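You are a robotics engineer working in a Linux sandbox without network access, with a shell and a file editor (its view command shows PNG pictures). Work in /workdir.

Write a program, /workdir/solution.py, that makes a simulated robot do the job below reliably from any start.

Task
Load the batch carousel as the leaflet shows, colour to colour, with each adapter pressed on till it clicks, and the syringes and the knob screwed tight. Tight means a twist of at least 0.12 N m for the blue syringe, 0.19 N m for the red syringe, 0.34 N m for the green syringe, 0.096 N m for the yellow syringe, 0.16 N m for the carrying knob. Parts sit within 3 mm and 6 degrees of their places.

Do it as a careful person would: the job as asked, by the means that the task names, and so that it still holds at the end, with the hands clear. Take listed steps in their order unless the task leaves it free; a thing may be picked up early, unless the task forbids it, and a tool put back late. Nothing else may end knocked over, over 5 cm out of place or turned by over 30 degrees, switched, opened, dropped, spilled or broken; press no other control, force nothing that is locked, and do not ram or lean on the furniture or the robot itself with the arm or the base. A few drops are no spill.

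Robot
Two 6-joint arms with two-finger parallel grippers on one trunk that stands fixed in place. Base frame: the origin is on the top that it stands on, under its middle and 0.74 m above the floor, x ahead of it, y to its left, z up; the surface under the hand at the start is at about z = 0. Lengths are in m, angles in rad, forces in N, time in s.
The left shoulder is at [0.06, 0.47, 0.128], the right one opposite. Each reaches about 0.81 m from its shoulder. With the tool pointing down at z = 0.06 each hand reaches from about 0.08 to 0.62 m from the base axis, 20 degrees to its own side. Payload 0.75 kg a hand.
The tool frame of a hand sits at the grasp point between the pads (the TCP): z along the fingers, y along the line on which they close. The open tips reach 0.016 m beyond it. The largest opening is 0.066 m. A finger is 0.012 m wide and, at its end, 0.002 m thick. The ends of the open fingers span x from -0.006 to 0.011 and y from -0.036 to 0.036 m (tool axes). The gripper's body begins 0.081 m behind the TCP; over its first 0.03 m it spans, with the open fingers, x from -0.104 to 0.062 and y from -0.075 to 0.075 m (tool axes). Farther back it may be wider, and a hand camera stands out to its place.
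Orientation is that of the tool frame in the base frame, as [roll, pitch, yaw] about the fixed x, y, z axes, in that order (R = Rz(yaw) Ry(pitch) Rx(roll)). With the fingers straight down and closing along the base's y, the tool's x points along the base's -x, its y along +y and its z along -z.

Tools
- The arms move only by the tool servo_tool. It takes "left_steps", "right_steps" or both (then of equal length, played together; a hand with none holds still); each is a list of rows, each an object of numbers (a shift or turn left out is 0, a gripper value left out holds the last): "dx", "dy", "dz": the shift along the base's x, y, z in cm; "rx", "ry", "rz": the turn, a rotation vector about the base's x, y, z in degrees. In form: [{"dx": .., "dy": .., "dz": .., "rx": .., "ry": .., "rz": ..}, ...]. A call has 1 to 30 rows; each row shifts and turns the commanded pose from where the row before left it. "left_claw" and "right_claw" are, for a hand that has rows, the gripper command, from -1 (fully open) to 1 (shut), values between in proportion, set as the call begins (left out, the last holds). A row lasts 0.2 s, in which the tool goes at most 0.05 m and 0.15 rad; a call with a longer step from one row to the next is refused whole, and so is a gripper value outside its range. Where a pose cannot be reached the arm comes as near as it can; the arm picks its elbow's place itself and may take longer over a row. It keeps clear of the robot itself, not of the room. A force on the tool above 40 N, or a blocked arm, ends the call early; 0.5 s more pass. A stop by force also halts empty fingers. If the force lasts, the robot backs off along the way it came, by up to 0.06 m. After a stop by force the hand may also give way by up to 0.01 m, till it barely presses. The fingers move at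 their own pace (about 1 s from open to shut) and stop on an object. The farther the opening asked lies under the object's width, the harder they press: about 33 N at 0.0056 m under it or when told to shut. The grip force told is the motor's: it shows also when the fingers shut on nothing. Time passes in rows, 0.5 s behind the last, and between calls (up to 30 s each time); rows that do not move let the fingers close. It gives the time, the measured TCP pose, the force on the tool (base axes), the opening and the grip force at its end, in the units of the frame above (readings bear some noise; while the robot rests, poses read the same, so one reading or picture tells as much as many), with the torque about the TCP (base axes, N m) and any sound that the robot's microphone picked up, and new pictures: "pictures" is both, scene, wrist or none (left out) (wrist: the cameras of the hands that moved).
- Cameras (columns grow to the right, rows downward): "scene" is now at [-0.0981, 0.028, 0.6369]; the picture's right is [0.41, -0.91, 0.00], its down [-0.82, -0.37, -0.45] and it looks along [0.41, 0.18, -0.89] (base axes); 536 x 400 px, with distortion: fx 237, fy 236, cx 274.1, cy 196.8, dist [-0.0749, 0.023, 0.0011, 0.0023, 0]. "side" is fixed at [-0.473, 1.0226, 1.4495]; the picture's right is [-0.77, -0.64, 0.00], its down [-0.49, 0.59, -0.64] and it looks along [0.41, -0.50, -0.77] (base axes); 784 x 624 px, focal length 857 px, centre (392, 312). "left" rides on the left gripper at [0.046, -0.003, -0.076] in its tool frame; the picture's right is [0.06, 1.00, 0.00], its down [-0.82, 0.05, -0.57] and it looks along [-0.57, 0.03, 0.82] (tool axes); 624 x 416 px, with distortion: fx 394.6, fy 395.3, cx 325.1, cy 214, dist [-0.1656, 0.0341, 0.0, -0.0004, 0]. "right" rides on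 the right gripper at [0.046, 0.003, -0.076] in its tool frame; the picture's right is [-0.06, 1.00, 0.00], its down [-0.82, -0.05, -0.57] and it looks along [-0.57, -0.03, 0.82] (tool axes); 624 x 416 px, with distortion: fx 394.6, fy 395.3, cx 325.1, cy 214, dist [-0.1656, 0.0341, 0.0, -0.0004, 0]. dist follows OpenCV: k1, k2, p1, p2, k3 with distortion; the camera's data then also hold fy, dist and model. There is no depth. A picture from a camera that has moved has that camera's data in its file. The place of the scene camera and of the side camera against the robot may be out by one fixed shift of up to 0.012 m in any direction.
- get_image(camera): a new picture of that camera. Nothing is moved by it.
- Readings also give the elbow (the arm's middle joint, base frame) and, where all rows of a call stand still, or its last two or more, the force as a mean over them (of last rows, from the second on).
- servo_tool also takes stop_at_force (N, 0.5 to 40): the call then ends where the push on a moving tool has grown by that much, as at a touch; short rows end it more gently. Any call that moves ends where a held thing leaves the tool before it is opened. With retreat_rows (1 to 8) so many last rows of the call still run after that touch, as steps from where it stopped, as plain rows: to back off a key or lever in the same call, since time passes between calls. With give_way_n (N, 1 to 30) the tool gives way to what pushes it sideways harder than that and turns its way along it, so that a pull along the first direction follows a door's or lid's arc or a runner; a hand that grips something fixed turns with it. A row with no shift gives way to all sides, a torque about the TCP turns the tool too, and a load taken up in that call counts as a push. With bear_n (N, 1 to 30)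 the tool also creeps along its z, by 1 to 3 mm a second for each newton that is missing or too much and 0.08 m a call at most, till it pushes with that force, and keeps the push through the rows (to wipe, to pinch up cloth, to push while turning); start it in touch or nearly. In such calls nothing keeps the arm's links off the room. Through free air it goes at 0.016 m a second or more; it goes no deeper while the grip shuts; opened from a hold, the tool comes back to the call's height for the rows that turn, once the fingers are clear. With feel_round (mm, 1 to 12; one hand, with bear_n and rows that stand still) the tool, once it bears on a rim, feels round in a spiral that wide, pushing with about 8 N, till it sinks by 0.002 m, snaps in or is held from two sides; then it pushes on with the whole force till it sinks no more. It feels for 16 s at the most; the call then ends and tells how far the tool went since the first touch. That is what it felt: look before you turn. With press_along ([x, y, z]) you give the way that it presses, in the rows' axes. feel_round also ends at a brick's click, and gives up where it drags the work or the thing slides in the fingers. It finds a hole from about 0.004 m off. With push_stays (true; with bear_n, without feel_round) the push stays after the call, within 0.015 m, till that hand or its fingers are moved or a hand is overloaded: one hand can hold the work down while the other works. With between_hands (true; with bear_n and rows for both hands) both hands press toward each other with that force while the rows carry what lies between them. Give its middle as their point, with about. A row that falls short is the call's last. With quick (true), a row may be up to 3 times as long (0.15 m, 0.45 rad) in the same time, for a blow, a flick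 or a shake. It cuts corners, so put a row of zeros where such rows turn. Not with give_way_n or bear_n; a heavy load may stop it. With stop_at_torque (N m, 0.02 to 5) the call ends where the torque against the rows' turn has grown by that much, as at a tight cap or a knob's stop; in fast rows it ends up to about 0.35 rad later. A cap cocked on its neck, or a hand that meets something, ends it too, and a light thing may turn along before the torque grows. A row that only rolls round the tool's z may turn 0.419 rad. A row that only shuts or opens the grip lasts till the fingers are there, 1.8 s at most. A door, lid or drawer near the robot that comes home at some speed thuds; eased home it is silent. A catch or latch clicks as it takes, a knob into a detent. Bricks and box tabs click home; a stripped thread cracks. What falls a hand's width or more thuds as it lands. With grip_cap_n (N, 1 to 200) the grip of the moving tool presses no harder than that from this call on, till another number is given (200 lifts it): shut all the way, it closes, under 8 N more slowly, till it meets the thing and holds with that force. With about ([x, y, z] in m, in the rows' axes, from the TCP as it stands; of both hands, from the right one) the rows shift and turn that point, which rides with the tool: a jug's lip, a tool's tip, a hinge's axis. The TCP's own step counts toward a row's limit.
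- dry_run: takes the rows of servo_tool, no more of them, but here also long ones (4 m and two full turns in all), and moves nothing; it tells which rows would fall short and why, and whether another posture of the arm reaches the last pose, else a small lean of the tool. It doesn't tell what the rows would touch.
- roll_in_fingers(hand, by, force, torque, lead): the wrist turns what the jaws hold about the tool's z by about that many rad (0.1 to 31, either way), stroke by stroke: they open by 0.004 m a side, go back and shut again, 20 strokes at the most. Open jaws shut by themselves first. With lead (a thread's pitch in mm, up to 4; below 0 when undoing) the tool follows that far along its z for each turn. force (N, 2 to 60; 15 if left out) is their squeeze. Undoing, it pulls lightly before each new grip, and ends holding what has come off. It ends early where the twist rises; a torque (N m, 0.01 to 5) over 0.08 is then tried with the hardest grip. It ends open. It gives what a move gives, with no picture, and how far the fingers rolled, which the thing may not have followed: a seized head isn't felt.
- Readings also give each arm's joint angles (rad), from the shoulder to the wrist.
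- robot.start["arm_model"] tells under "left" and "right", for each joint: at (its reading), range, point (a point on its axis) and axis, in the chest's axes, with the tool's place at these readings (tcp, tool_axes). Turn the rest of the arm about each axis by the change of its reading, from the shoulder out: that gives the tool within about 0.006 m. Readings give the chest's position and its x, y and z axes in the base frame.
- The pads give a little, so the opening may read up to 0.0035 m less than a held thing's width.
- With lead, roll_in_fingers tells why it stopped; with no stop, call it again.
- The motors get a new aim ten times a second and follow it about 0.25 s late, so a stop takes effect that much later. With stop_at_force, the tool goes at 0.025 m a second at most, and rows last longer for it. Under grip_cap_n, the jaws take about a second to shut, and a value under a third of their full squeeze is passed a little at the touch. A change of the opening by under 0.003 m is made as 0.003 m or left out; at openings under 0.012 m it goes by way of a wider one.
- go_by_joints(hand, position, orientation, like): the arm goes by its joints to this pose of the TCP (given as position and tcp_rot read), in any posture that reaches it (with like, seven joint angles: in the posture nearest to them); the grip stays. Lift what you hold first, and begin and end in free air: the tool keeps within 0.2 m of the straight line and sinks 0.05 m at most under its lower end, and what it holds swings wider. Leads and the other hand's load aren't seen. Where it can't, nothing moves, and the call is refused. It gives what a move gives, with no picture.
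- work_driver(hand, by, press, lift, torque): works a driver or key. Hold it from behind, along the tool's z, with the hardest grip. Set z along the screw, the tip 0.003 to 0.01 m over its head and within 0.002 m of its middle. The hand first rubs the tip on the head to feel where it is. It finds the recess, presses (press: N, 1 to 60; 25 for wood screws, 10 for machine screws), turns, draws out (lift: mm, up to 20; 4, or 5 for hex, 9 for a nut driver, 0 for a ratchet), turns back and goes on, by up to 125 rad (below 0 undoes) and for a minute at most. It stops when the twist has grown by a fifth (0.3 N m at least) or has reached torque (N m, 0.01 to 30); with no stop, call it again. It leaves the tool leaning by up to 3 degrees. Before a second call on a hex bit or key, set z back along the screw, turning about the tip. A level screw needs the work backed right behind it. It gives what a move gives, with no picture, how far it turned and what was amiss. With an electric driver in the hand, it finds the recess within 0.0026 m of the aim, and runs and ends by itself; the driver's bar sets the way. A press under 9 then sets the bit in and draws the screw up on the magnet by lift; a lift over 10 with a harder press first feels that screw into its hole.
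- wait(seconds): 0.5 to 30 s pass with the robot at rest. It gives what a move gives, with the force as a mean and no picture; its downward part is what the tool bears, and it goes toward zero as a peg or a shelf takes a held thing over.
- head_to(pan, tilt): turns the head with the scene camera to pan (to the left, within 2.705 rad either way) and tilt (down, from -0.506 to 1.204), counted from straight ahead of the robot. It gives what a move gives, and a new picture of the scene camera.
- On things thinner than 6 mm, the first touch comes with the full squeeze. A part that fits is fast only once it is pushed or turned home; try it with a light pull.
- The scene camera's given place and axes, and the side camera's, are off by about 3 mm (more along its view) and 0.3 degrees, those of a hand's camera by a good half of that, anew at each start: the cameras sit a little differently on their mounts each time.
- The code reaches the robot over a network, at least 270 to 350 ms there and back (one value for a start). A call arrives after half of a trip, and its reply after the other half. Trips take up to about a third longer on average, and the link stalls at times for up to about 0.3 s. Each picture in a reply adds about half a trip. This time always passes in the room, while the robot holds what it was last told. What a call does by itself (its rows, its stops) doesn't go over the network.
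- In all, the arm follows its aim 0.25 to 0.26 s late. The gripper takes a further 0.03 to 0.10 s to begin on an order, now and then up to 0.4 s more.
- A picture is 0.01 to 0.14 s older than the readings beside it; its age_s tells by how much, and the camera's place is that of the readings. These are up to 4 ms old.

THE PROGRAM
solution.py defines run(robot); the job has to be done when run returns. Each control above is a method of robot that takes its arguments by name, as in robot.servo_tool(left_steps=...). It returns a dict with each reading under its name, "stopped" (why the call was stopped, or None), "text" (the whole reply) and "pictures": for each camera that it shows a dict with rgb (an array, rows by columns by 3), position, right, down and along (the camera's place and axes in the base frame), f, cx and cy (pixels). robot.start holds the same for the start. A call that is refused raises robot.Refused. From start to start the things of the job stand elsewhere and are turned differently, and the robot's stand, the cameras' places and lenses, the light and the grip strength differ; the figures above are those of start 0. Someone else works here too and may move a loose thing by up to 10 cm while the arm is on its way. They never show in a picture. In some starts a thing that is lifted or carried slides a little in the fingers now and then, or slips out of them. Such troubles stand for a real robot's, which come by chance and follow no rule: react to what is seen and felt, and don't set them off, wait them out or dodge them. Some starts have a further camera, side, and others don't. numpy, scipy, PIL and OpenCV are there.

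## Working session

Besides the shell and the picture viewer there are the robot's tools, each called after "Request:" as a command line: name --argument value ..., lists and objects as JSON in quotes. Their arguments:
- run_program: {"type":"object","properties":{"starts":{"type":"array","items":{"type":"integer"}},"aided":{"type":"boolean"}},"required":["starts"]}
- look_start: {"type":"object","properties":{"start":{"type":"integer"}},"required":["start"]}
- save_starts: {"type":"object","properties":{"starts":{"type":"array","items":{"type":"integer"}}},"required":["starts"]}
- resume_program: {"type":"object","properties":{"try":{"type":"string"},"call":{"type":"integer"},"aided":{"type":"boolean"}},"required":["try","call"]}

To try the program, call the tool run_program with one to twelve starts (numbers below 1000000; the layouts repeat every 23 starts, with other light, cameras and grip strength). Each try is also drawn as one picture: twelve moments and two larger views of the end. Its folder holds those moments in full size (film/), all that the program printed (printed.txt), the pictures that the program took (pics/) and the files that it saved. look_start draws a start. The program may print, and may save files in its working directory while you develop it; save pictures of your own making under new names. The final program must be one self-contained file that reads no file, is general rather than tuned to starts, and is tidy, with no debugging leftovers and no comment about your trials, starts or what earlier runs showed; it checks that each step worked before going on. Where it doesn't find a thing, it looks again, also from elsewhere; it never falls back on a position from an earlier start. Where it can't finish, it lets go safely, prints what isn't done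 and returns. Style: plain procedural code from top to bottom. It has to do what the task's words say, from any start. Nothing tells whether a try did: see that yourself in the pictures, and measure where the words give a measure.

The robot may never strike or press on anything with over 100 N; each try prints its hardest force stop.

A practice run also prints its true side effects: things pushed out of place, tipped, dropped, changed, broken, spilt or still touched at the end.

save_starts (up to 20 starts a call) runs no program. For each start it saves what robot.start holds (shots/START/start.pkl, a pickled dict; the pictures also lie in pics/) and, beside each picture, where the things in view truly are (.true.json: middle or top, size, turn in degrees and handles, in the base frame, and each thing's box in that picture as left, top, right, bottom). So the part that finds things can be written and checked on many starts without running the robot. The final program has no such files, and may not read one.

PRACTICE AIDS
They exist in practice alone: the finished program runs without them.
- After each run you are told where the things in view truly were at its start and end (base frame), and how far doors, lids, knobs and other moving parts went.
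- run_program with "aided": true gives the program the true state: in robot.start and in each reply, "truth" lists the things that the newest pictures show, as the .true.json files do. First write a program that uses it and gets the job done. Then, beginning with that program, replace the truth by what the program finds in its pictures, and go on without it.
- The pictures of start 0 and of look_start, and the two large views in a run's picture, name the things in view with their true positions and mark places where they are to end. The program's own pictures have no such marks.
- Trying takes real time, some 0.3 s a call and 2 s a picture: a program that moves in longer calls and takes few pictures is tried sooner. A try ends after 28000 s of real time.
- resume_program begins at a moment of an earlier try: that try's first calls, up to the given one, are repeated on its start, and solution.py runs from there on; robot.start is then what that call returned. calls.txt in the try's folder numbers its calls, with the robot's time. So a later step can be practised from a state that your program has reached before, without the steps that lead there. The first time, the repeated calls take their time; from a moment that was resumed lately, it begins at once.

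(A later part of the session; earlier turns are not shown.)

```bash
cd /workdir; cut -c1-150 runs/035_start16/dbg.txt | sed -n '38,$p' | grep -v -E "^   (see|held|detour|air)" | head -230
```

```text
   twists [0.0, 0.03, 0.31, 0.34] 0.0287 0.0296  213
   carousel [-0.2 -0.2 -0.1] [0.98] 660
   seated knob [ 0.1 -0.1 -1.6  0.   0.  -0. ] 1.0 1.0 52 0.0
green cup 218 624
   pick left cost 0.59 slant 15.0 open 56 235
   carousel [ 0.  -0.1 -0.2] [0.91] 563
   entered [0.1 0.5 1.3] [-1.0, 1.9, -2.1] 
   lowered [ 1.3  0.7 -0.5] [2.4, -2.7, 3.4]  249
   line [ 0.7  0.3 -0.4] 0.4 [2.4, -2.7, 3.4]
   carousel [-0.1 -0.1  0.2] [0.92] 797
   seated green cup [0. 0. 0. 0. 0. 0.] 0.0 0.0 0 0.98
   carousel [-0.   0.2  0. ] [0.94] 652
   seated green cup [ 0.  0.  0.  0.  0. -0.] 0.0 0.0 0 0.99
   carousel [ 0.3  0.  -0. ] [0.98] 305
   seated green cup [ 0.3 -0.2  0.   0.   0.  -0. ] 1.0 1.0 17 0.97
yellow cup 258 682
   pick left cost 0.04 slant 0.0 open 56 260
   carousel [-0.4  0.3  0. ] [0.87] 598
   entered [-0.  -0.1  2.8] [0.6, 1.4, -1.0] 
   lowered [ 1.4  0.3 -0.1] [2.4, -2.6, 3.4]  275
   line [ 0.9  0.1 -0. ] 0.5 [2.4, -2.6, 3.4]
   carousel [ 0.1 -0.1 -0.1] [0.87] 731
   seated yellow cup [ 1.   0.2 -0.3  0.1  0.1 -0. ] 1.0 1.0 26 1.0
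red cup 280 724
   pick left cost 0.03 slant 0.0 open 56 284
   carousel [ 0.8 -0.2  0.1] [0.86] 540
   errs [1.1 1.  1.3 1.2 1.1 2.4 0.7]
   entered [0.8 0.3 1.9] [-1.4, 1.7, -2.5] 
   lowered [-0.5  0.4 -0.3] [-2.4, 0.6, -0.2]  304
   line [-0.8 -0.1 -0.1] 0.2 [-2.4, 0.6, -0.2]
   carousel [-0.5  0.1  0.2] [0.9] 715
   seated red cup [-0.4 -0.4 -0.8 -0.1  0.1 -0. ] 1.0 1.0 30 1.0
blue cup 309 783
   pick left cost 0.48 slant 15.0 open 56 311
   carousel [ 0.1  0.2 -0.1] [0.86] 408
   entered [0.3 0.3 2.1] [-0.2, 1.5, 0.4] 
   lowered [ 0.7  0.7 -0.6] [1.9, -2.1, 5.0]  327
   line [ 0.2  0.2 -0.5] 0.3 [1.9, -2.1, 5.0]
   carousel [ 0.3 -0.  -0. ] [0.93] 692
   seated blue cup [ 0.  0.  0. -0. -0.  0.] 0.0 0.0 0 1.0
   carousel [-0.3 -0.  -0.2] [0.96] 464
   seated blue cup [0. 0. 0. 0. 0. 0.] 0.0 0.0 0 1.0
   carousel [-0.  -0.1  0. ] [0.92] 604
   seated blue cup [ 0.2 -0.5 -0.1  0.   0.   0. ] 1.0 1.0 14 1.0
green vial 336 835
   pick left cost 0.03 slant 0.0 open 44 338
   carousel [0.3 0.3 0.5] [0.87] 335
   host [ 0. -0.  0.] 0.0 0
   entered [ 1.   0.9 15. ] [-0.7, 0.8, -2.5] 
   lowered [-0.2  0.8  0.9] [2.3, -2.3, 3.7]  354
   line [-0.7  0.3  0.8] 0.3 [2.3, -2.3, 3.7]
   carousel [-0.4 -0.4 -0.2] [0.84] 664
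   seated green vial [-0.4 -1.   0.1 -1.5 -0.   0. ] 1.0 1.0 90 0.0
yellow vial 359 880
   pick left cost 0.05 slant 0.0 open 44 361
   carousel [-0.2  0.1 -0.3] [0.83] 325
   host [ 0. -0.  0.] 0.0 0
   errs [2.9 3.6 1.  2.7 0.9 1.9 0.7]
   entered [-0.9  0.1 13.7] [-3.0, 5.6, -2.9] 
   lowered [1.9 0.9 1.1] [2.5, -4.9, 6.0]  382
   line [1.6 1.  1. ] 0.8 [2.5, -4.9, 6.0]
   carousel [ 0.3 -0.1  0.1] [0.73] 740
   seated yellow vial [1.4 1.1 0.6 0.5 0.3 0. ] 0.93 0.93 90 0.0
red vial 387 938
   pick left cost 0.02 slant 0.0 open 44 390
   carousel [ 0.2 -0.2  0.1] [0.84] 300
   host [ 0. -0.  0.] 0.0 0
   entered [ 0.1  0.3 13.6] [1.9, -0.3, -0.3] 
   lowered [0.2 0.5 1. ] [5.8, -5.3, 7.0]  408
   line [0.3 0.2 0.8] 0.5 [5.8, -5.3, 7.0]
   carousel [ 0.2  0.1 -0.2] [0.79] 404
   seated red vial [ 1.9 -0.9  0.7 -1.  -2.1 -0. ] 0.79 1.0 37 0.0
blue vial 413 990
   pick left cost 0.08 slant 0.0 open 44 416
   carousel [ 0.8  0.2 -0.3] [0.68, 0.69] 101
   host [ 0. -0.  0.] 0.0 0
   entered [ 0.2  0.9 13.3] [0.9, -1.3, -1.0] 
   lowered [ 0.2 -1.1  0.6] [-1.7, 1.2, 0.8]  432
   line [ 0.1 -1.2  0.8] 0.5 [-1.7, 1.2, 0.8]
   carousel [0.  0.7 0.1] [0.74] 215
   seated blue vial [ 0.2 -1.4 -0.1  0.3 -0.1  0. ] 1.0 1.0 17 0.0
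   carousel [ 1.6 -0.3  0.7] [0.62, 0.61] 100
   seated blue vial [-0.2 -1.8  0.4  0.3 -0.1  0. ] 1.0 1.0 21 0.0
   carousel [ 0.5 -0.4 -0.1] [0.73] 118
   seated blue vial [-0.  -1.7 -0.3  0.3 -0.   0. ] 0.94 0.94 16 0.0
   carousel [-0.  -0.5  0.2] [0.8] 129
   seated blue vial [-0.3 -1.8  0.3  0.3 -0.1  0. ] 1.0 1.0 15 0.0
the blue vial does not sit right
blue vial 444 1052
   pick left cost 0.09 slant 0.0 open 44 446
   carousel [-0.6 -0.3  0.1] [0.79] 56
   host [ 0. -0.  0.] 0.0 0
   entered [ 1.1  0.9 14.4] [2.0, -1.6, -1.0] 
   lowered [0.4 1.  0.6] [-3.2, 4.1, 7.6]  460
   line [0.1 0.6 0.9] 0.6 [-3.2, 4.1, 7.6]
   carousel [-0.4 -0.3  0.1] [0.72] 113
   seated blue vial [ 0.4  0.3  0.3 -0.  -0.1  0. ] 0.88 0.94 17 0.0
   carousel [-0.2 -0.1 -0.4] [0.71] 99
   seated blue vial [ 0.1  0.4  0.3  0.2 -0.  -0. ] 1.0 1.0 21 0.0
   carousel [ 0.4 -0.3 -0.1] [0.77] 117
   seated blue vial [ 0.1  0.3  0.1 -0.  -0.   0. ] 0.93 0.93 15 0.0
   carousel [ 0.2 -0.3  0.2] [0.8] 129
   seated blue vial [ 0.3  0.4  0.  -0.1  0.2  0. ] 1.0 1.0 15 0.0
the blue vial does not sit right
blue vial 472 1107
the blue vial is nowhere to be seen
blue vial 522 1207
the blue vial is nowhere to be seen
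blue vial 571 1306
the blue vial is nowhere to be seen
blue vial 620 1406
the blue vial is nowhere to be seen
blue vial 669 1505
the blue vial is nowhere to be seen
blue vial 718 1604
the blue vial is nowhere to be seen
green adapter 767 1703
   pick left cost 0.4 slant 0.0 open 42 772
   carousel [ 0.5 -0.5  0.4] [0.83] 83
   host [ 0. -0. -0.] 0.82 11
   entered [0.7 1.1 7. ] [4.1, -4.0, 4.8] 
   lowered [2.  1.7 5.3] [0.6, -0.2, 8.8]  790
   line [2.  1.7 5.3] 1.0 [0.6, -0.2, 8.8]
   line [0.9 0.8 5.3] 0.1 [6.2, -5.7, 9.7]
   press 4.5 [-4.2, 3.3, 7.3] 
   line [0.5 0.6 4.5] 0.5 [-4.2, 3.3, 7.3]
   press 0.8 [-4.2, 3.8, 5.4] snap
   line [-0.4 -0.3  0.8] 0.4 [-4.2, 3.8, 5.4]
   carousel [-0.  -0.8  0.2] [0.86] 125
   seated green adapter [-0.2 -0.3  0.7  0.1 -0.  -0. ] 1.0 1.0 27 0.72
yellow adapter 798 1762
   pick left cost 0.26 slant 0.0 open 42 801
   carousel [-1.7 -0.2  0.1] [0.77] 74
   host [0.  0.3 0.2] 0.55 11
   errs [1.9 1.7 1.3 1.3 0.5]
   entered [0.7 0.5 7.5] [-2.3, 3.8, -0.2] 
   lowered [2.5 0.9 4.9] [-0.1, 0.5, 10.0]  822
   line [2.5 0.9 4.9] 1.0 [-0.1, 0.5, 10.0]
   line [0.7 0.7 3.2] 0.2 [-1.9, 1.9, 6.3]
   press 0.8 [4.0, -3.7, 8.9] snap
   line [0.3 0.5 0.7] 0.4 [4.0, -3.7, 8.9]
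   carousel [ 0.4 -0.   0.6] [0.76] 147
   seated yellow adapter [ 0.6  0.2  0.7 -0.5  0.   0. ] 1.0 1.0 26 1.0
red adapter 829 1825
   pick left cost 1.03 slant 15.0 open 42 831
   carousel [-0.8 -0.4  0.3] [0.79] 78
   host [-0.1 -0.3  0.2] 0.75 16
   entered [-0.  -0.1  7. ] [-1.0, 0.4, 2.7] 
   lowered [1.  1.3 0.4] [0.8, 0.0, 8.8] snap 846
   line [0.7 1.  0.8] 0.5 [0.8, 0.0, 8.8]
   carousel [ 1.3 -0.1 -0.1] [0.8] 169
   seated red adapter [-0.9  0.6  0.5  0.5 -0.1  0. ] 1.0 0.95 18 0.95
green syringe 851 1865
   pick right cost 1.38 slant 35.0 open 24 855
   meet [ 279. -119.  153.] [132.  42.] 0.32 865
   carousel [-0.1 -0.4  0.3] [0.83] 48
   host [-0.  -0.1  0.1] 0.64 11
   entered [2.6 3.8 9.5] [3.2, -3.1, 10.8] snap
the green syringe stands on the rim
green syringe 889 1956
   meet [281. -63. 237.] [87. 52.] 0.25 890
the right hand does not see the green syringe in the left hand
green syringe 900 1976
   meet [282. -25. 231.] [81. 56.] 0.26 901
   meet [235.  36. 217.] [75. 48.] 0.26 916
   carousel [-0.1 -0.4  0.3] [0.66, 0.61] 47
   host [ 0. -0.  0.] 0.0 9
   errs [5.3 4.1 3.4 2.4 2.3 1.6 1.1]
   entered [1.6 0.2 5.4] [1.3, -1.9, 0.3] snap
   lowered [ 1.4 -0.2  5.2] [1.1, -0.9, 5.3] snap 942
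   line [ 1.4 -0.2  5.2] 0.7 [1.1, -0.9, 5.3]
   threaded [-0.4 -0.9  4.2] [-4.5, 4.6, 0.6] 944
   lifted 0.87 0.0
   meet [314.  36. 162.] [79. 64.] 0.24 950
   bottomed 0 44.0 968
   twists [0.0, 0.22, 0.28, 0.39, 0.34, 0.33, 0.32, 0.34, 0.4, 0.43, 0.41, 0.2, 0.27, 0.32, 0.36, 0.28, 0.26, 0.39, 0.22, 0.26, 0.34, 0.36, 0.4, 0.48,
   meet [204. -30. 186.] [65. 53.] 0.22 1046
   foot [-0.  -0.8 -1.4 -0.3 -0.3 -0. ] 0.7 0.9 105
   foot [ 0.2 -0.7 -1.5  0.1 -0.4  0. ] 0.1 0.98 106
   foot [-0.3 -0.1 -1.9  0.2 -0.6  0. ] 0.0 0.87 115
   foot [-0.1 -0.1 -1.4  0.4 -0.2  0. ] -0.0 0.97 106
   foot at [  0.2  -0.4 -68.9]
   carousel [-1.2 -0.4 -0. ] [0.7] 27
   host [ 0. -0.  0.] 0.0 0
   errs [2.  1.4 1.6 1.5 1.6 1.5 1.4]
   entered [ 1.1 -0.2 14.6] [6.7, -6.6, 3.2] snap
   lowered [ 1.5 -0.1  1.9] [0.9, -0.4, 4.3] snap 1073
   line [ 0.9 -0.7  2.2] 0.5 [0.9, -0.4, 4.3]
   carousel [-0.6 -0.2  0.3] [0.53, 0.52] 66
   seated green syringe [-0.2 -0.8  0.6  0.8 -0.3  0. ] 0.58 0.58 24 0.69
   carousel [-1.4 -0.3  0.1] [0.88] 67
   seated green syringe [ 0.  0.  0.  0. -0.  0.] 0.0 0.0 0 0.0
   carousel [ 0.1 -1.2 -0.3] [0.93] 29
   seated green syringe [-0.2 -1.3 -0.2  0.1 -0.2  0. ] 0.75 0.75 16 0.49
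   carousel [ 0.7 -0.9  0.2] [0.96] 26
   seated green syringe [-0.  -0.8 -0.4 -0.2 -0.1 -0. ] 0.82 0.82 28 0.71
yellow syringe 1084 2326
   pick right cost 0.05 slant 0.0 open 31 1089
   meet [263. -24. 227.] [145.  45.] 0.28 1098
   carousel [-0.6 -0.2  0.1] [0.76] 79
   host [-0.1  0.3 -0. ] 0.78 9
   errs [2.1 0.8 0.9 1.5 0.9 1.  1.6]
   entered [1.7 1.9 5. ] [1.1, -1.5, 5.0] snap
   lowered [1.  1.2 5. ] [-0.5, 0.4, 6.7] snap 1123
   line [1.  1.2 5. ] 0.9 [-0.5, 0.4, 6.7]
   threaded [-1.6  0.9  2.8] [-2.6, 6.9, 2.6] 1125
   lifted 0.85 0.3
   meet [ 232. -118.  239.] [79. 61.] 0.23 1129
   bottomed 0 -82.0 1142
   twists [0.0, -0.04, 0.14, 0.4] 0.0157 0.027 snap 1151
   meet [350.  51. 190.] [82. 48.] 0.24 1154
   foot [ 1.4  0.1 -2.1 -0.7  0.2  0. ] 1.3 0.93 113
   foot [ 0.3  1.5 -2.3 -0.8 -0.   0. ] 0.6 0.93 115
   foot [-1.7  0.6 -2.2 -0.4 -0.4  0. ] 0.4 0.87 112
   foot [-1.6 -1.2 -2.1 -0.   0.3 -0. ] 1.5 0.95 109
   foot at [ -0.3  -1.  -68.9]
   carousel [-1.1 -0.4  0.3] [0.83] 24
   host [ 0. -0. -0.] 0.0 0
   errs [2.  0.9 1.2 1.3 1.  1.6 0.8]
   entered [ 1.1  0.2 15. ] [2.2, -4.8, 1.0] snap
   lowered [1.1 1.5 2.1] [2.6, -4.3, 9.1] snap 1180
   line [-0.   1.   2.3] 0.4 [2.6, -4.3, 9.1]
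   carousel [-1.6  0.3  0.8] [0.65, 0.67] 84
   seated yellow syringe [-1.1  0.9  0.8  0.  -0.6 -0. ] 0.87 0.91 23 0.59
   carousel [-0.8 -0.2  0.1] [0.82] 49
   seated yellow syringe [ 0.  0.  0.  0. -0.  0.] 0.0 0.0 0 0.0
   carousel [-0.2  0.2 -0.2] [0.71] 65
   seated yellow syringe [-0.5  1.2  0.2 -0.  -0.4 -0. ] 0.75 0.82 16 0.88
red syringe 1190 2559
   pick right cost 0.15 slant 0.0 open 31 1193
```

```bash
cd /workdir; wc -l src/*; cat src/p1_base.py src/p2_models.py
```

```text
  119 src/p1_base.py
   91 src/p2_models.py
  223 src/p3_vision.py
  222 src/p4_arm.py
  163 src/p5_find.py
  187 src/p6_plan.py
  205 src/p7_survey.py
  302 src/p8_moves.py
  441 src/p9_job.py
 1953 total
from functools import cache
from heapq import heappop, heappush
from itertools import islice, product

import cv2
import numpy as np
from scipy.optimize import least_squares
from scipy.spatial import cKDTree
from scipy.spatial.distance import cdist
from scipy.spatial.transform import Rotation

# ---------------------------------------------------------------- poses

UP = np.array([0.0, 0.0, 1.0])


def frame(R=None, p=(0, 0, 0)):
    T = np.eye(4)
    if R is not None:
        T[:3, :3] = R
    T[:3, 3] = p
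    return T


def rot(w):
    return cv2.Rodrigues(np.array(w, float))[0]


def rotvec(R):
    return Rotation.from_matrix(R).as_rotvec()


def rot_y(a):
    c, s = np.cos(a), np.sin(a)
    return np.array([[c, 0, s], [0, 1, 0], [-s, 0, c]])


def rot_z(a):
    c, s = np.cos(a), np.sin(a)
    return np.array([[c, -s, 0], [s, c, 0], [0, 0, 1]])


def inv(T):
    return frame(T[:3, :3].T, -T[:3, :3].T @ T[:3, 3])


def apply(T, points):
    return np.asarray(points, float) @ T[:3, :3].T + T[:3, 3]


def length(v):
    return np.linalg.norm(v, axis=-1)


def unit(v):
    v = np.asarray(v, float)
    return v / np.maximum(length(v), 1e-12)[..., None]


def small(x):
    """The pose of a shift and a rotation vector."""
    return frame(rot(x[3:6]), x[:3])


def six(T):
    return np.r_[T[:3, 3], rotvec(T[:3, :3])]


def moved(T, shift):
    return frame(T[:3, :3], T[:3, 3] + shift)


def raised(T, height):
    return moved(T, UP * height)


def swing(a, b):
    """The least rotation that takes direction a to direction b."""
    axis = np.cross(a, b)
    if length(axis) < 1e-9 and np.dot(a, b) < 0:
        return rot(np.pi * unit(np.cross(a, [0.6, 0.48, 0.64])))
    return rot(unit(axis) * np.arctan2(length(axis), np.dot(a, b)))


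def backed(T, distance):
    """A tool pose drawn back along its fingers."""
    return moved(T, -distance * T[:3, 2])


def spun(T, angle):
    return T @ frame(rot_z(angle))


def lean_of(T):
    """The angle between a pose's z and the way up."""
    return np.arccos(np.clip(T[2, 2], -1, 1))


def angles(step):
    return np.radians(np.arange(-180, 180, step))


def heading(v):
    return np.arctan2(v[1], v[0])


def level(angle):
    return np.array([np.cos(angle), np.sin(angle), 0.0])


def wrap(angle):
    return (angle + np.pi) % (2 * np.pi) - np.pi


def pointing(yaw, pitch=0.0):
    """Tool axes with the fingers down, then swung out toward the heading yaw by pitch."""
    return rot_z(yaw) @ rot_y(-pitch) @ np.diag([-1.0, 1.0, -1.0])


# ---------------------------------------------------------------- shapes of the parts

RED, GREEN, BLUE, YELLOW, TABLE, WHITE, METAL, GLASS, RUBBER, BLACK = range(10)
COLOURS = {"yellow": YELLOW, "green": GREEN, "red": RED, "blue": BLUE}
PAINT = np.array([[200, 45, 40], [35, 140, 75], [40, 95, 180], [225, 170, 35], [150] * 3,
                  [220] * 3, [160] * 3, [120] * 3, [100] * 3, [40] * 3], float)
TINT = PAINT - PAINT.mean(1, keepdims=True)
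RING_ANGLE = {"green": 45, "red": 135, "blue": 225, "yellow": 315}
RING_CIRCLE, PLATE_RADIUS, PLATE_TOP = 0.0663, 0.1, 0.018

# The height of each part's foot when it is in place, and how far it goes into or over what takes it.
SEAT = {"knob": 0.034, "cup": 0.018, "vial": 0.023, "adapter": 0.0705, "syringe": 0.0919, "stack": 0.0919}
ENTRY = {"knob": 0.014, "cup": 0.0075, "vial": 0.019, "adapter": 0.0095, "syringe": 0.0076, "stack": 0.019}

# Where the middle of each part's paint lies along its axis, and how the part may rest: the lean of its axis
# in degrees and the height of that middle. The likeliest rest comes first.
MIDDLE = {"knob": 0.056, "cup": 0.013, "vial": 0.02, "adapter": 0.008, "syringe": 0.064, "stack": 0.064, "socket": 0.025}
RESTS = {"knob": [(84, 0.0147), (0, 0.056), (180, 0.0106)], "cup": [(0, 0.013), (90, 0.021), (180, 0.011)],
         "vial": [(0, 0.02), (90, 0.015)], "adapter": [(0, 0.008), (90, 0.0143), (125, 0.0148)],
         "syringe": [(90, 0.0095), (0, 0.072)], "stack": [(92, 0.011), (0, 0.133)], "socket": [(0, 0.025)]}


def solid(*corners):
    """A body of revolution: corners of its profile as (radius, height) in mm, each with the material that follows."""
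    a = np.array(corners, float)
    profile = a[:, :2] / 1000
    passed = np.r_[0, np.cumsum(length(np.diff(profile, axis=0)))]
    marks = np.linspace(0, passed[-1], int(passed[-1] / 0.004) + 2)
    skin = [r * level(angle) + z * UP
            for r, z in zip(np.interp(marks, passed, profile[:, 0]), np.interp(marks, passed, profile[:, 1]))
            for angle in np.linspace(0, 2 * np.pi, int(2 * np.pi * r / 0.004) + 1, endpoint=False)]
    return {"profile": profile, "material": a[:-1, 2].astype(int), "skin": np.array(skin)}


@cache
def shape_of(kind, c=BLACK):
    if kind == "cup":
        return solid((0, 0, c), (19.5, 0, c), (21, 1.5, c), (21, 24, c), (17.5, 24, c), (15.9, 22.4, c),
                     (15.9, 5, c), (0, 5, c))
    if kind == "vial":
        return solid((0, 0, GLASS), (15, 0, GLASS), (15.25, 5.8, c), (15.25, 37.6, GLASS), (15, 39, GLASS),
                     (8, 46, GLASS), (8, 49.5, GLASS), (10, 49.5, GLASS), (10, 56, GLASS), (9, 57, METAL),
                     (4.3, 57, RUBBER), (0, 57, RUBBER))
    if kind == "adapter":
        return solid((0, 0, c), (14.5, 0, c), (14.5, 13.5, c), (7, 15.6, WHITE), (7, 21.4, WHITE),
                     (3.2, 21.4, WHITE), (3.2, 29, WHITE), (0, 29, WHITE))
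    if kind == "syringe":
        return solid((0, 0, WHITE), (6.05, 0, WHITE), (6.05, 7.5, WHITE), (8.5, 10.8, WHITE), (8.5, 39.8, c),
                     (8.5, 82.4, WHITE), (10.5, 82.4, WHITE), (10.5, 85.4, WHITE), (4.5, 85.4, c), (4.5, 95.7, c),
                     (9.2, 95.7, c), (9.2, 98, c), (0, 98, c))
    if kind == "socket":
        return solid((13, 6, RUBBER), (13, 31.5, TABLE), (9.5, 31.5, BLACK), (9.5, 8, BLACK), (0, 8, BLACK))
    return solid((0, 0, BLACK), (4.2, 0, METAL), (10.3, 0, METAL), (10.3, 15.5, METAL), (7.2, 19.7, METAL),
                 (7.2, 45.7, BLACK), (10.7, 45.7, BLACK), (14.7, 50, BLACK), (14.7, 64.1, BLACK),
                 (12.2, 66.6, BLACK), (0, 66.6, BLACK))


def placed(T, bodies):
    return [(body, T @ pose) for body, pose in bodies]


@cache
def bodies_of(kind, colour):
    """A part as a list of (solid, pose); a stack is a syringe with its adapter and vial on it."""
    kinds = ("syringe", "adapter", "vial") if kind == "stack" else (kind,)
    return [(shape_of(k, COLOURS.get(colour, BLACK)), raised(frame(), SEAT[k] - SEAT[kind] if k != kind else 0))
            for k in kinds]


def points_on(bodies):
    return np.vstack([apply(T, body["skin"]) for body, T in bodies])


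@cache
def skin_of(kind):
    """Points on a part's surface, with the wings of a syringe's flange."""
    points = points_on(bodies_of(kind, None))
    wings = [0.015 * level(a) + 0.084 * UP for a in angles(20) if abs(np.sin(a)) > 0.6]
    return np.vstack([points, wings]) if kind in ("syringe", "stack") else points


def ring_place(colour):
    return RING_CIRCLE * level(np.radians(RING_ANGLE[colour])) + UP * PLATE_TOP


CAROUSEL = [(solid((0, 2, METAL), (100, 2, METAL), (100, 17.4, WHITE), (99.4, 18, WHITE), (0, 18, WHITE)), frame()),
            (solid((12, 18, METAL), (12, 34, METAL), (4, 34, METAL), (4, 47, METAL), (3, 48, METAL), (0, 48, METAL)), frame())]
CAROUSEL += [(solid((27.8, 0, c), (27.8, 7.5, c), (22.9, 7.5, c), (21.9, 6.5, c), (21.9, 0, c)),
              frame(None, ring_place(colour))) for colour, c in COLOURS.items()]
```

```bash
cd /workdir; cat src/p3_vision.py src/p4_arm.py
```

```text
# ---------------------------------------------------------------- pictures and outline fitting

# How many pixels away an outline is sought in each round of a fit.
NEAR, FAR = (8, 4, 2), (24, 14, 8, 5, 3, 2)


def make_view(picture):
    """A white-balanced picture with its lens data."""
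    rgb = picture["rgb"].astype(np.float32)
    some = rgb[::3, ::3].reshape(-1, 3)
    bright = some.mean(1)
    grey = (bright > 80) & (some.max(1) < 245) & (np.ptp(some, axis=1) < 0.3 * bright)
    cast = np.median(some[grey] / bright[grey, None], axis=0) if grey.sum() > 200 else np.ones(3)
    u, _, v = np.linalg.svd(np.column_stack([picture["right"], picture["down"], picture["along"]]))
    return {"image": cv2.GaussianBlur(rgb / cast.astype(np.float32), (0, 0), 0.7),
            "free": np.full(rgb.shape[:2], 99, np.float32), "pose": frame(u @ v, picture["position"]),
            "f": np.array([picture["f"], picture.get("fy", picture["f"])]),
            "centre": np.array([picture["cx"], picture["cy"]]) - 0.5,
            "dist": np.array(picture.get("dist", np.zeros(5)), float)}


def distance_from_fingers(view, opening):
    """For each pixel of a hand's picture, how many pixels it lies from that hand's fingers."""
    covered = np.zeros(view["free"].shape, np.uint8)
    for side in (-1, 1):
        corners = [(x * breadth, side * (opening / 2 + y), z) for x in (-1, 1)
                   for z, breadth, ys in ((0.018, 0.008, (-0.001, 0.005)), (-0.035, 0.028, (0.002, 0.034)),
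                                          (-0.06, 0.028, (0.003, 0.045))) for y in ys]
        pixels = project(view, apply(inv(view["in_tool"]), corners))
        cv2.fillConvexPoly(covered, cv2.convexHull(pixels.astype(np.int32)), 1)
    dull = (view["image"].max(2) < 85) & (np.ptp(view["image"], axis=2) < 22)
    fingers = cv2.morphologyEx(covered & dull, cv2.MORPH_OPEN, np.ones((3, 3)))
    return cv2.distanceTransform(1 - fingers, cv2.DIST_L2, 3)


def project(view, points):
    """Pixels of points given in the camera's frame."""
    x = points[..., :2] / np.maximum(points[..., 2:], 1e-3)
    k1, k2, p1, p2, k3 = view["dist"]
    r2 = np.minimum((x ** 2).sum(-1, keepdims=True), 2.5)
    a, b = x[..., :1], x[..., 1:]
    skew = np.concatenate([2 * p1 * a * b + p2 * (r2 + 2 * a * a), p1 * (r2 + 2 * b * b) + 2 * p2 * a * b], -1)
    return (x * (1 + r2 * (k1 + r2 * (k2 + r2 * k3))) + skew) * view["f"] + view["centre"]


def rays(view, pixels):
    """Lines of sight of pixels in the camera's frame."""
    pixels = np.asarray(pixels, float)
    x = (pixels - view["centre"]) / view["f"]
    one = np.ones(pixels.shape[:-1] + (1,))
    for _ in range(10):
        x = x + (pixels - project(view, np.concatenate([x, one], -1))) / view["f"]
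    return np.concatenate([x, one], -1)


def sample(image, pixels):
    grid = pixels.astype(np.float32).reshape(-1, pixels.shape[-2], 2)
    values = cv2.remap(image, grid, None, cv2.INTER_LINEAR, borderMode=cv2.BORDER_REPLICATE)
    return values.reshape(pixels.shape[:-1] + image.shape[2:])


def cast_rays(sights, bodies):
    """Depth and material that lines of sight meet among (solid, pose in the camera's frame) bodies."""
    depth, material = np.full(len(sights), np.inf), np.full(len(sights), TABLE)
    for body, T in bodies:
        eye, d, profile = -T[:3, :3].T @ T[:3, 3], sights @ T[:3, :3], body["profile"]
        middle = (profile[:, 1].max() + profile[:, 1].min()) / 2
        away = eye - UP * middle
        size = (profile[:, 0] ** 2 + (profile[:, 1] - middle) ** 2).max()
        near = np.nonzero(away @ away - (d @ away) ** 2 / (d * d).sum(1) < size * 1.01)[0]
        if not len(near):
            continue
        d = d[near]
        (r0, z0), (r1, z1) = profile[:-1].T, profile[1:].T
        flat = np.abs(z1 - z0) < 1e-7
        slope = (r1 - r0) / np.where(flat, 1, z1 - z0)
        r, dr = r0 + slope * (eye[2] - z0), slope * d[:, 2:]
        a = (d[:, :2] ** 2).sum(1, keepdims=True) - dr * dr
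        b = (d[:, :2] @ eye[:2])[:, None] - r * dr
        with np.errstate(all="ignore"):
            root = np.sqrt(b * b - a * (eye[:2] @ eye[:2] - r * r))
            t = np.stack([(-b - root) / a, (-b + root) / a])
            z = eye[2] + t * d[:, 2:]
            wall = np.where((t > 0) & (z >= np.minimum(z0, z1)) & (z <= np.maximum(z0, z1)), t, np.inf).min(0)
            t = (z0 - eye[2]) / d[:, 2:]
            r = np.hypot(eye[0] + t * d[:, :1], eye[1] + t * d[:, 1:2])
            face = np.where((t > 0) & (r >= np.minimum(r0, r1)) & (r <= np.maximum(r0, r1)), t, np.inf)
        t = np.where(flat, face, wall)
        first, t = t.argmin(1), t.min(1)
        closer = t < depth[near]
        depth[near[closer]], material[near[closer]] = t[closer], body["material"][first[closer]]
    return depth, material


def outline(view, body, T, gap):
    """Points on a body's rims and side contours, gap pixels apart, with their tangents (its own frame)."""
    profile, eye, out = body["profile"], -T[:3, :3].T @ T[:3, 3], []
    for i, (r, z) in enumerate(profile):
        density = view["f"][0] / max(length(eye - UP * z), 0.03) / gap
        if r > 0:
            a = np.linspace(0, 2 * np.pi, int(np.clip(2 * np.pi * r * density, 12, 160)), endpoint=False)
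            out.append(np.column_stack([r * np.cos(a), r * np.sin(a), a * 0 + z, -np.sin(a), np.cos(a), a * 0]))
        dr, dz = profile[min(i + 1, len(profile) - 1)] - profile[i]
        if abs(dz) < 1e-6:
            continue
        cosine = (dz * r - dr * (z - eye[2])) / (dz * max(length(eye[:2]), 1e-6))
        if abs(cosine) < 1:
            count = max(1, int(np.hypot(dr, dz) * density))
            share = (np.arange(count)[:, None] + 0.5) / count
            for a in heading(eye) + np.arccos(cosine) * np.array([1, -1]):
                step = dr * level(a) + dz * UP
                out.append(np.hstack([r * level(a) + z * UP + share * step, share * 0 + unit(step)]))
    return np.vstack(out)


def edges(view, bodies, use, gap=3.0):
    """Where the first `use` bodies should show a border between two materials."""
    lines = [outline(view, body, T, gap) for body, T in bodies[:use]]
    owner = np.repeat(np.arange(len(lines)), [len(line) for line in lines])
    own = np.vstack(lines)[:, :3]
    points = np.vstack([apply(T, line[:, :3]) for line, (_, T) in zip(lines, bodies)])
    ahead = points + 1e-4 * np.vstack([line[:, 3:] @ T[:3, :3].T for line, (_, T) in zip(lines, bodies)])
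    pixels = project(view, points)
    keep = (points[:, 2] > 0.02) & (pixels > 3).all(1) & (pixels < np.array(view["free"].shape[::-1]) - 4).all(1)
    owner, own, points, ahead, pixels = owner[keep], own[keep], points[keep], ahead[keep], pixels[keep]
    normal = unit((project(view, ahead) - pixels)[:, ::-1] * [1, -1])
    sights = points / points[:, 2:]
    across = unit(np.cross(ahead / ahead[:, 2:] - sights, UP)) / view["f"][0]
    depth, material = cast_rays(np.vstack([sights + k * across for k in (-0.05, 0.05, -2.5, 2.5)]), bodies)
    depth, material = depth.reshape(4, -1), material.reshape(4, -1)
    look = np.where(material[:2].min(0) < TABLE, np.minimum(material, TABLE), material)
    keep = (depth[:2].min(0) > points[:, 2] - 0.003) & (look[0] != look[1]) & (look[:2] == look[2:]).all(0)
    keep &= (material[:2].min(0) < TABLE) | (material[:2] != GLASS).all(0)
    before, after = material[0, keep], material[1, keep]
    tinted = np.minimum(before, after) < TABLE
    step = PAINT[after, 0] - PAINT[before, 0]
    return {"owner": owner[keep], "own": own[keep], "pixels": pixels[keep], "normal": normal[keep], "tinted": tinted,
            "contrast": np.where(tinted[:, None], unit(TINT[after] - TINT[before]), np.sign(step)[:, None] / 3),
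            "signed": tinted | ((before != METAL) & (after != METAL)) | (np.maximum(before, after) >= RUBBER)}


def find_edges(view, edge, reach):
    """The picture's nearest matching border along each edge normal, with a weight."""
    s = np.arange(-reach - 1.5, reach + 1.6, 0.5)
    pixels = edge["pixels"][:, None] + s[None, :, None] * edge["normal"][:, None]
    values = (sample(view["image"], pixels) * edge["contrast"][:, None]).sum(2)
    rise, s = (values[:, 4:] - values[:, :-4]) / 2, s[2:-2]
    rise = np.where(edge["signed"][:, None], rise, np.abs(rise))
    peak = (rise[:, 1:-1] >= rise[:, :-2]) & (rise[:, 1:-1] > rise[:, 2:]) & (sample(view["free"], pixels)[:, 3:-3] > 4)
    score = np.where(peak, rise[:, 1:-1], 0) * np.exp(-0.5 * (s[1:-1] / (0.8 * reach)) ** 2)
    j, i = score.argmax(1) + 1, np.arange(len(score))
    a, b, c = rise[i, j - 1], rise[i, j], rise[i, j + 1]
    offset = s[j] + 0.5 * np.clip(0.5 * (a - c) / np.minimum(a - 2 * b + c, -1e-6), -1, 1)
    return edge["pixels"] + offset[:, None] * edge["normal"], np.where(score.max(1) > 3, np.minimum(b / 12, 1), 0)


def fit_outline(view, scene, spread, use, reaches):
    """Fits the numbers x of scene(x), a list of bodies, to the picture; spread tells how far from 0 they may lie.

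    Gives x, the share of the outline that matches, and the number of outline points in sight."""
    x = np.zeros(len(spread))
    for reach in reaches:
        edge = edges(view, scene(x), use)
        if len(edge["owner"]) < 8:
            return x, 0.0, 0
        found, weight = find_edges(view, edge, reach)

        def misses(numbers):
            poses = np.array([T for _, T in scene(numbers)[:use]])[edge["owner"]]
            points = np.einsum("nij,nj->ni", poses[:, :3, :3], edge["own"]) + poses[:, :3, 3]
            return ((project(view, points) - found) * edge["normal"]).sum(1)

        miss = misses(x)
        slopes = np.column_stack([misses(x + d) - miss for d in np.diag(spread / 1000)]) * 1000
        step = np.zeros(len(x))
        for k in range(6):
            w = weight / (1 + ((miss + slopes @ step) / max(0.6, reach / 3 * 0.8 ** k)) ** 2) ** 2
            step = -np.linalg.solve(slopes.T @ (slopes * w[:, None]) + np.eye(len(x)),
                                    slopes.T @ (w * miss) + x / spread)
        x = x + step * spread
    in_sight = sample(view["free"], edge["pixels"]) > 4
    matches = (np.abs(miss + slopes @ step) < 1.2) & (weight > 0) & in_sight
    return x, matches.sum() / max(in_sight.sum(), 1), in_sight.sum()


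def best_turn(view, bodies, use, reach):
    """The small turn of the camera's frame that lays an outline best on the picture, and the contrast along it."""
    edge = edges(view, bodies, use, gap=7)
    if len(edge["owner"]) < 8:
        return frame(), 0.0
    best = np.zeros(2)
    for step, span in ((3, reach), (1, 3)):
        steps = np.arange(-span, span + 1, step)
        shifts = np.stack(np.meshgrid(steps, steps), -1).reshape(-1, 2) + best
        pixels, half = edge["pixels"] + shifts[:, None], (step / 2 + 1) * edge["normal"]
        rise = ((sample(view["image"], pixels + half) - sample(view["image"], pixels - half)) * edge["contrast"]).sum(2)
        rise = np.clip(np.where(edge["signed"], rise, 0.3 * np.abs(rise)), -40, 40)
        contrast = (rise * (sample(view["free"], pixels) > 3)).mean(1)
        best = shifts[contrast.argmax()]
    middle = edge["pixels"].mean(0)
    return frame(swing(rays(view, middle), rays(view, middle + best))), contrast.max()


def fit_pose(view, bodies, pose, pivot, spread, others, reaches):
    """Fits a thing's pose to a picture by shifting it along, and turning it about, the axes of the frame `pivot`.

    Gives the pose, the share of the outline that matches, and the number of outline points in sight."""
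    camera, local = inv(view["pose"]), inv(pivot) @ pose
    others = placed(camera, others)
    x, quality, count = fit_outline(view, lambda x: placed(camera @ pivot @ small(x) @ local, bodies) + others,
                                    np.maximum(spread, 1e-6), len(bodies), reaches)
    return pivot @ small(x) @ local, quality, count


def carousel_in_view(view, guess):
    """The empty carousel's pose in the camera's frame, from a rough guess, and how well it fits."""
    for span in (60, 12):
        guess = best_turn(view, placed(guess, CAROUSEL), len(CAROUSEL), span)[0] @ guess
    x, quality, _ = fit_outline(view, lambda x: placed(guess @ small(x), CAROUSEL), np.array([0.01] * 3 + [0.06] * 3),
                                len(CAROUSEL), (16, 12, 8, 5, 3, 2))
    return guess @ small(x), quality


# ---------------------------------------------------------------- the arms

SHOULDER = {"left": np.array([0.06, 0.47, 0.128]), "right": np.array([0.06, -0.47, 0.128])}
UPPER_ARM, FOREARM, HAND, CRANK = np.hypot(0.3, 0.06), 0.3, 0.1997, np.arctan2(0.06, 0.3)
JOINT_LOW = np.array([-2.9, -1.7, 0.42, -2.6, 0.2, -3.0])
JOINT_HIGH = np.array([2.9, 1.17, 2.95, 2.6, 2.1, 3.0])
JOINT_PLAY = np.array([3.5, 10.0, 7.5, 3.5, 3.5, 3.5]) / 1000
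OPENING = 0.066
LENS, SIGHT = np.array([0.046, 0.0, -0.076]), unit([-0.33, 0, 0.94])

state = {}


class Trouble(Exception):
    """A step did not work out."""


def chain(hand, q):
    """The tool's pose at joint angles q, with a point on each joint's axis and the axes."""
    turret = rot_z(q[0])
    forearm = turret @ rot_y(q[1] + q[2])
    elbow = SHOULDER[hand] + UPPER_ARM * (turret @ rot_y(q[1] + CRANK))[:, 2]
    wrist = elbow + FOREARM * forearm[:, 2]
    rolled = forearm @ rot_z(q[3])
    R = rolled @ rot_y(q[4]) @ rot_z(q[5])
    return (frame(R, wrist + HAND * R[:, 2]), np.array([SHOULDER[hand], SHOULDER[hand], elbow, wrist, wrist, wrist]),
            np.array([UP, turret[:, 1], turret[:, 1], forearm[:, 2], rolled[:, 1], R[:, 2]]))


def forward(hand, q):
    return chain(hand, q)[0]


def backward(hand, T):
    """Joint angles for a tool pose, elbow up; the arm is stretched where the pose is out of reach."""
    wrist = T[:3, 3] - HAND * T[:3, 2] - SHOULDER[hand]
    lean = np.arccos(wrist[2] / length(wrist))
    d = np.clip(length(wrist), 0.02, UPPER_ARM + FOREARM - 1e-6)
    shoulder = lean - np.arccos((UPPER_ARM ** 2 + d * d - FOREARM ** 2) / (2 * UPPER_ARM * d)) - CRANK
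    forearm = lean + np.arccos((FOREARM ** 2 + d * d - UPPER_ARM ** 2) / (2 * FOREARM * d))
    M = (rot_z(heading(wrist)) @ rot_y(forearm)).T @ T[:3, :3]
    return np.array([heading(wrist), shoulder, forearm - shoulder, np.arctan2(M[1, 2], M[0, 2]),
                     np.arccos(np.clip(M[2, 2], -1, 1)), np.arctan2(M[2, 1], -M[2, 0])])


def told_pose(hand):
    reading = state["reading"]
    return frame(Rotation.from_euler("xyz", reading[hand + "_tcp_rot"]).as_matrix(), reading[hand + "_position"])


def joints(hand):
    return state["joints"][hand].copy()


def true_pose(hand, q, errors=None):
    """The tool's real pose at read joint angles. Errors: six joint offsets, the base's shift, the camera's seat."""
    errors = state["errors"][hand] if errors is None else errors
    return moved(forward(hand, q + errors[:6]), errors[6:9])


def tool(hand):
    return true_pose(hand, joints(hand))


def joints_for(hand, T):
    errors = state["errors"][hand]
    q = backward(hand, moved(T, -errors[6:9])) - errors[:6]
    q[5] = wrap(q[5])
    return q


def in_range(q):
    return bool((q >= JOINT_LOW).all() and (q <= JOINT_HIGH).all())


def width(hand):
    return state["reading"][hand + "_width"]


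def ask(control, **arguments):
    """Calls a control of the robot and keeps its readings."""
    try:
        reply = getattr(state["robot"], control)(**arguments)
    except state["robot"].Refused as refusal:
        raise Trouble(f"{control} was refused: {refusal}") from refusal
    if "left_position" in reply:
        note_readings(reply)
    return reply


def note_readings(reply):
    state["reading"] = reply
    state["heard"] += str(reply.get("heard") or "")
    state["joints"] = {hand: backward(hand, told_pose(hand)) for hand in SHOULDER}


def aimed(hand):
    """The joint angles that the arm is commanded to; it rests a little off them."""
    return backward(hand, state["aim"][hand])


def row_between(a, b):
    """The shift and turn from one tool pose to another, in the units of a row."""
    return np.r_[(b[:3, 3] - a[:3, 3]) * 100, np.degrees(rotvec(b[:3, :3] @ a[:3, :3].T))]


def as_row(step):
    return dict(zip(("dx", "dy", "dz", "rx", "ry", "rz"), step.tolist()))


def play(hand, path, **options):
    """Leads the arm's command through a list of joint angles; tells whether the asked stop on torque ended it."""
    aims = [state["aim"][hand]] + [forward(hand, q) for q in path]
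    rows = []
    for a, b in zip(aims, aims[1:]):
        step = row_between(a, b)
        count = int(max(length(step[:3]) / 4.9, length(step[3:]) / 8.5)) + 1
        rows += [as_row(step / count)] * count
    while rows:
        batch, rows = rows[:30], rows[30:]
        reply = ask("servo_tool", **{hand + "_steps": batch}, pictures="none", **options)
        stopped = reply["stopped"]
        if "out of reach" in reply["text"] and (rows or length(row_between(aims[-1], told_pose(hand))[:3]) > 0.7):
            stopped = "out of reach"
        if stopped:
            state["aim"][hand] = told_pose(hand)
            if "stop_at_torque" in options and "torque" in stopped:
                return True
            raise Trouble(f"the {hand} arm was stopped: {stopped}")
    state["aim"][hand] = aims[-1]
    return False


def paced(hand, way, speed):
    """A dense list of joint angles thinned to one a row, easing in and out."""
    poses = [forward(hand, q) for q in way]
    cost = [max(length(b[:3, 3] - a[:3, 3]) / (0.2 * speed), length(rotvec(b[:3, :3] @ a[:3, :3].T)) / 0.135, 1e-6)
            for a, b in zip(poses, poses[1:])]
    passed = np.r_[0, np.cumsum(cost)]
    count = int(passed[-1]) + (3 if passed[-1] > 1 else 1)
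    rates = np.minimum(np.minimum(np.arange(count) + 1, count - np.arange(count)) / 3, 1)
    marks = np.r_[0, np.cumsum(rates)] / rates.sum() * passed[-1]
    return np.column_stack([np.interp(marks, passed, column) for column in np.transpose(way)])


def follow(hand, way, speed=0.2):
    """Moves along joint angles, leading each joint by its friction play and easing the lead off at the end."""
    path = paced(hand, way, speed)
    moving = np.ptp(path, axis=0) > 0.0009
    lead = np.sign(np.diff(path, axis=0)) * JOINT_PLAY * moving
    path[:, ~moving] = path[0, ~moving]
    path += aimed(hand) - path[0]
    play(hand, [*(path[1:] + lead), path[-1] + lead[-1], path[-1] + lead[-1], path[-1]])


def joint_line(a, b):
    return np.linspace(a, b, int(np.abs(b - a).max() / 0.08) + 2)


def straight_line(hand, a, b):
    """Joint angles that take the tool straight from joint angles a to b."""
    A, B = forward(hand, a), forward(hand, b)
    turn = rotvec(B[:3, :3] @ A[:3, :3].T)
    count = int(max(length(B[:3, 3] - A[:3, 3]) / 0.01, length(turn) / 0.08)) + 2
    return np.unwrap([backward(hand, frame(rot(turn * s) @ A[:3, :3], A[:3, 3] + s * (B[:3, 3] - A[:3, 3])))
                      for s in np.linspace(0, 1, count)], axis=0)


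def off_by(hand, T, tip=(0, 0, 0)):
    """How far a point of the tool is from where a pose has it, in m. Height counts half, a degree as a millimetre."""
    here = tool(hand)
    return max(length((apply(T, tip) - apply(here, tip)) * [1, 1, 0.5]), length(six(inv(here) @ T)[3:]) * 0.057)


def go_straight(hand, T, speed=0.1, within=np.inf, tip=(0, 0, 0)):
    """Moves straight to a pose; with `within`, corrects till the tool's point `tip` is that near.

    For a correction each joint backs off and arrives from the same side again, so that its friction acts alike."""
    goal = joints_for(hand, T)
    way = straight_line(hand, joints(hand), goal)
    follow(hand, way, speed)
    lead = JOINT_PLAY * np.where(way[-1] < way[-2], -1, 1)
    errs = [off_by(hand, T, tip)]  #DBG
    for attempt in range(6):
        if off_by(hand, T, tip) < within:
            break
        q = aimed(hand) + (goal - joints(hand)) / (1 + 0.6 * attempt)
        play(hand, [q + share * lead for share in (-1, -1, -0.5, 0, 0.5, 1, 1, 1, 0)])
        errs.append(off_by(hand, T, tip))  #DBG
    if len(errs) > 4: print("   errs", (np.array(errs) * 1000).round(1))  #DBG
    if off_by(hand, T, tip) > 4 * within:
        raise Trouble(f"the {hand} hand does not get to where it should be")


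def set_fingers(hand, opening):
    if opening == 0 or abs(width(hand) - opening) > 0.002:
        claw = float(np.clip(1 - 2 * opening / OPENING, -1, 1))
        ask("servo_tool", **{hand + "_steps": [{}], hand + "_claw": claw}, pictures="none")


def camera_pose(hand, view, errors=None):
    errors = state["errors"][hand] if errors is None else errors
    return true_pose(hand, view["joints"], errors) @ small(errors[9:]) @ view["mount"]


def snap(hand):
    """A new picture of a hand's camera, with the camera's real pose in the tool's frame and in the room."""
    view = make_view(ask("get_image", camera=hand)["pictures"][hand])
    state["mounts"][hand].append(six(inv(told_pose(hand)) @ view["pose"]))
    view["mount"] = small(np.mean(state["mounts"][hand], axis=0))
    view["joints"] = state["joints"][hand] = backward(hand, view["pose"] @ inv(view["mount"]))
    view["pose"] = camera_pose(hand, view)
    view["in_tool"] = small(state["errors"][hand][9:]) @ view["mount"]
    view["free"] = distance_from_fingers(view, width(hand))
    return view


def looking_at(point, R, distance):
    """The tool pose with axes R that shows a point between the fingers, that far from the camera."""
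    return frame(R, point - R @ (LENS + distance * SIGHT))
```

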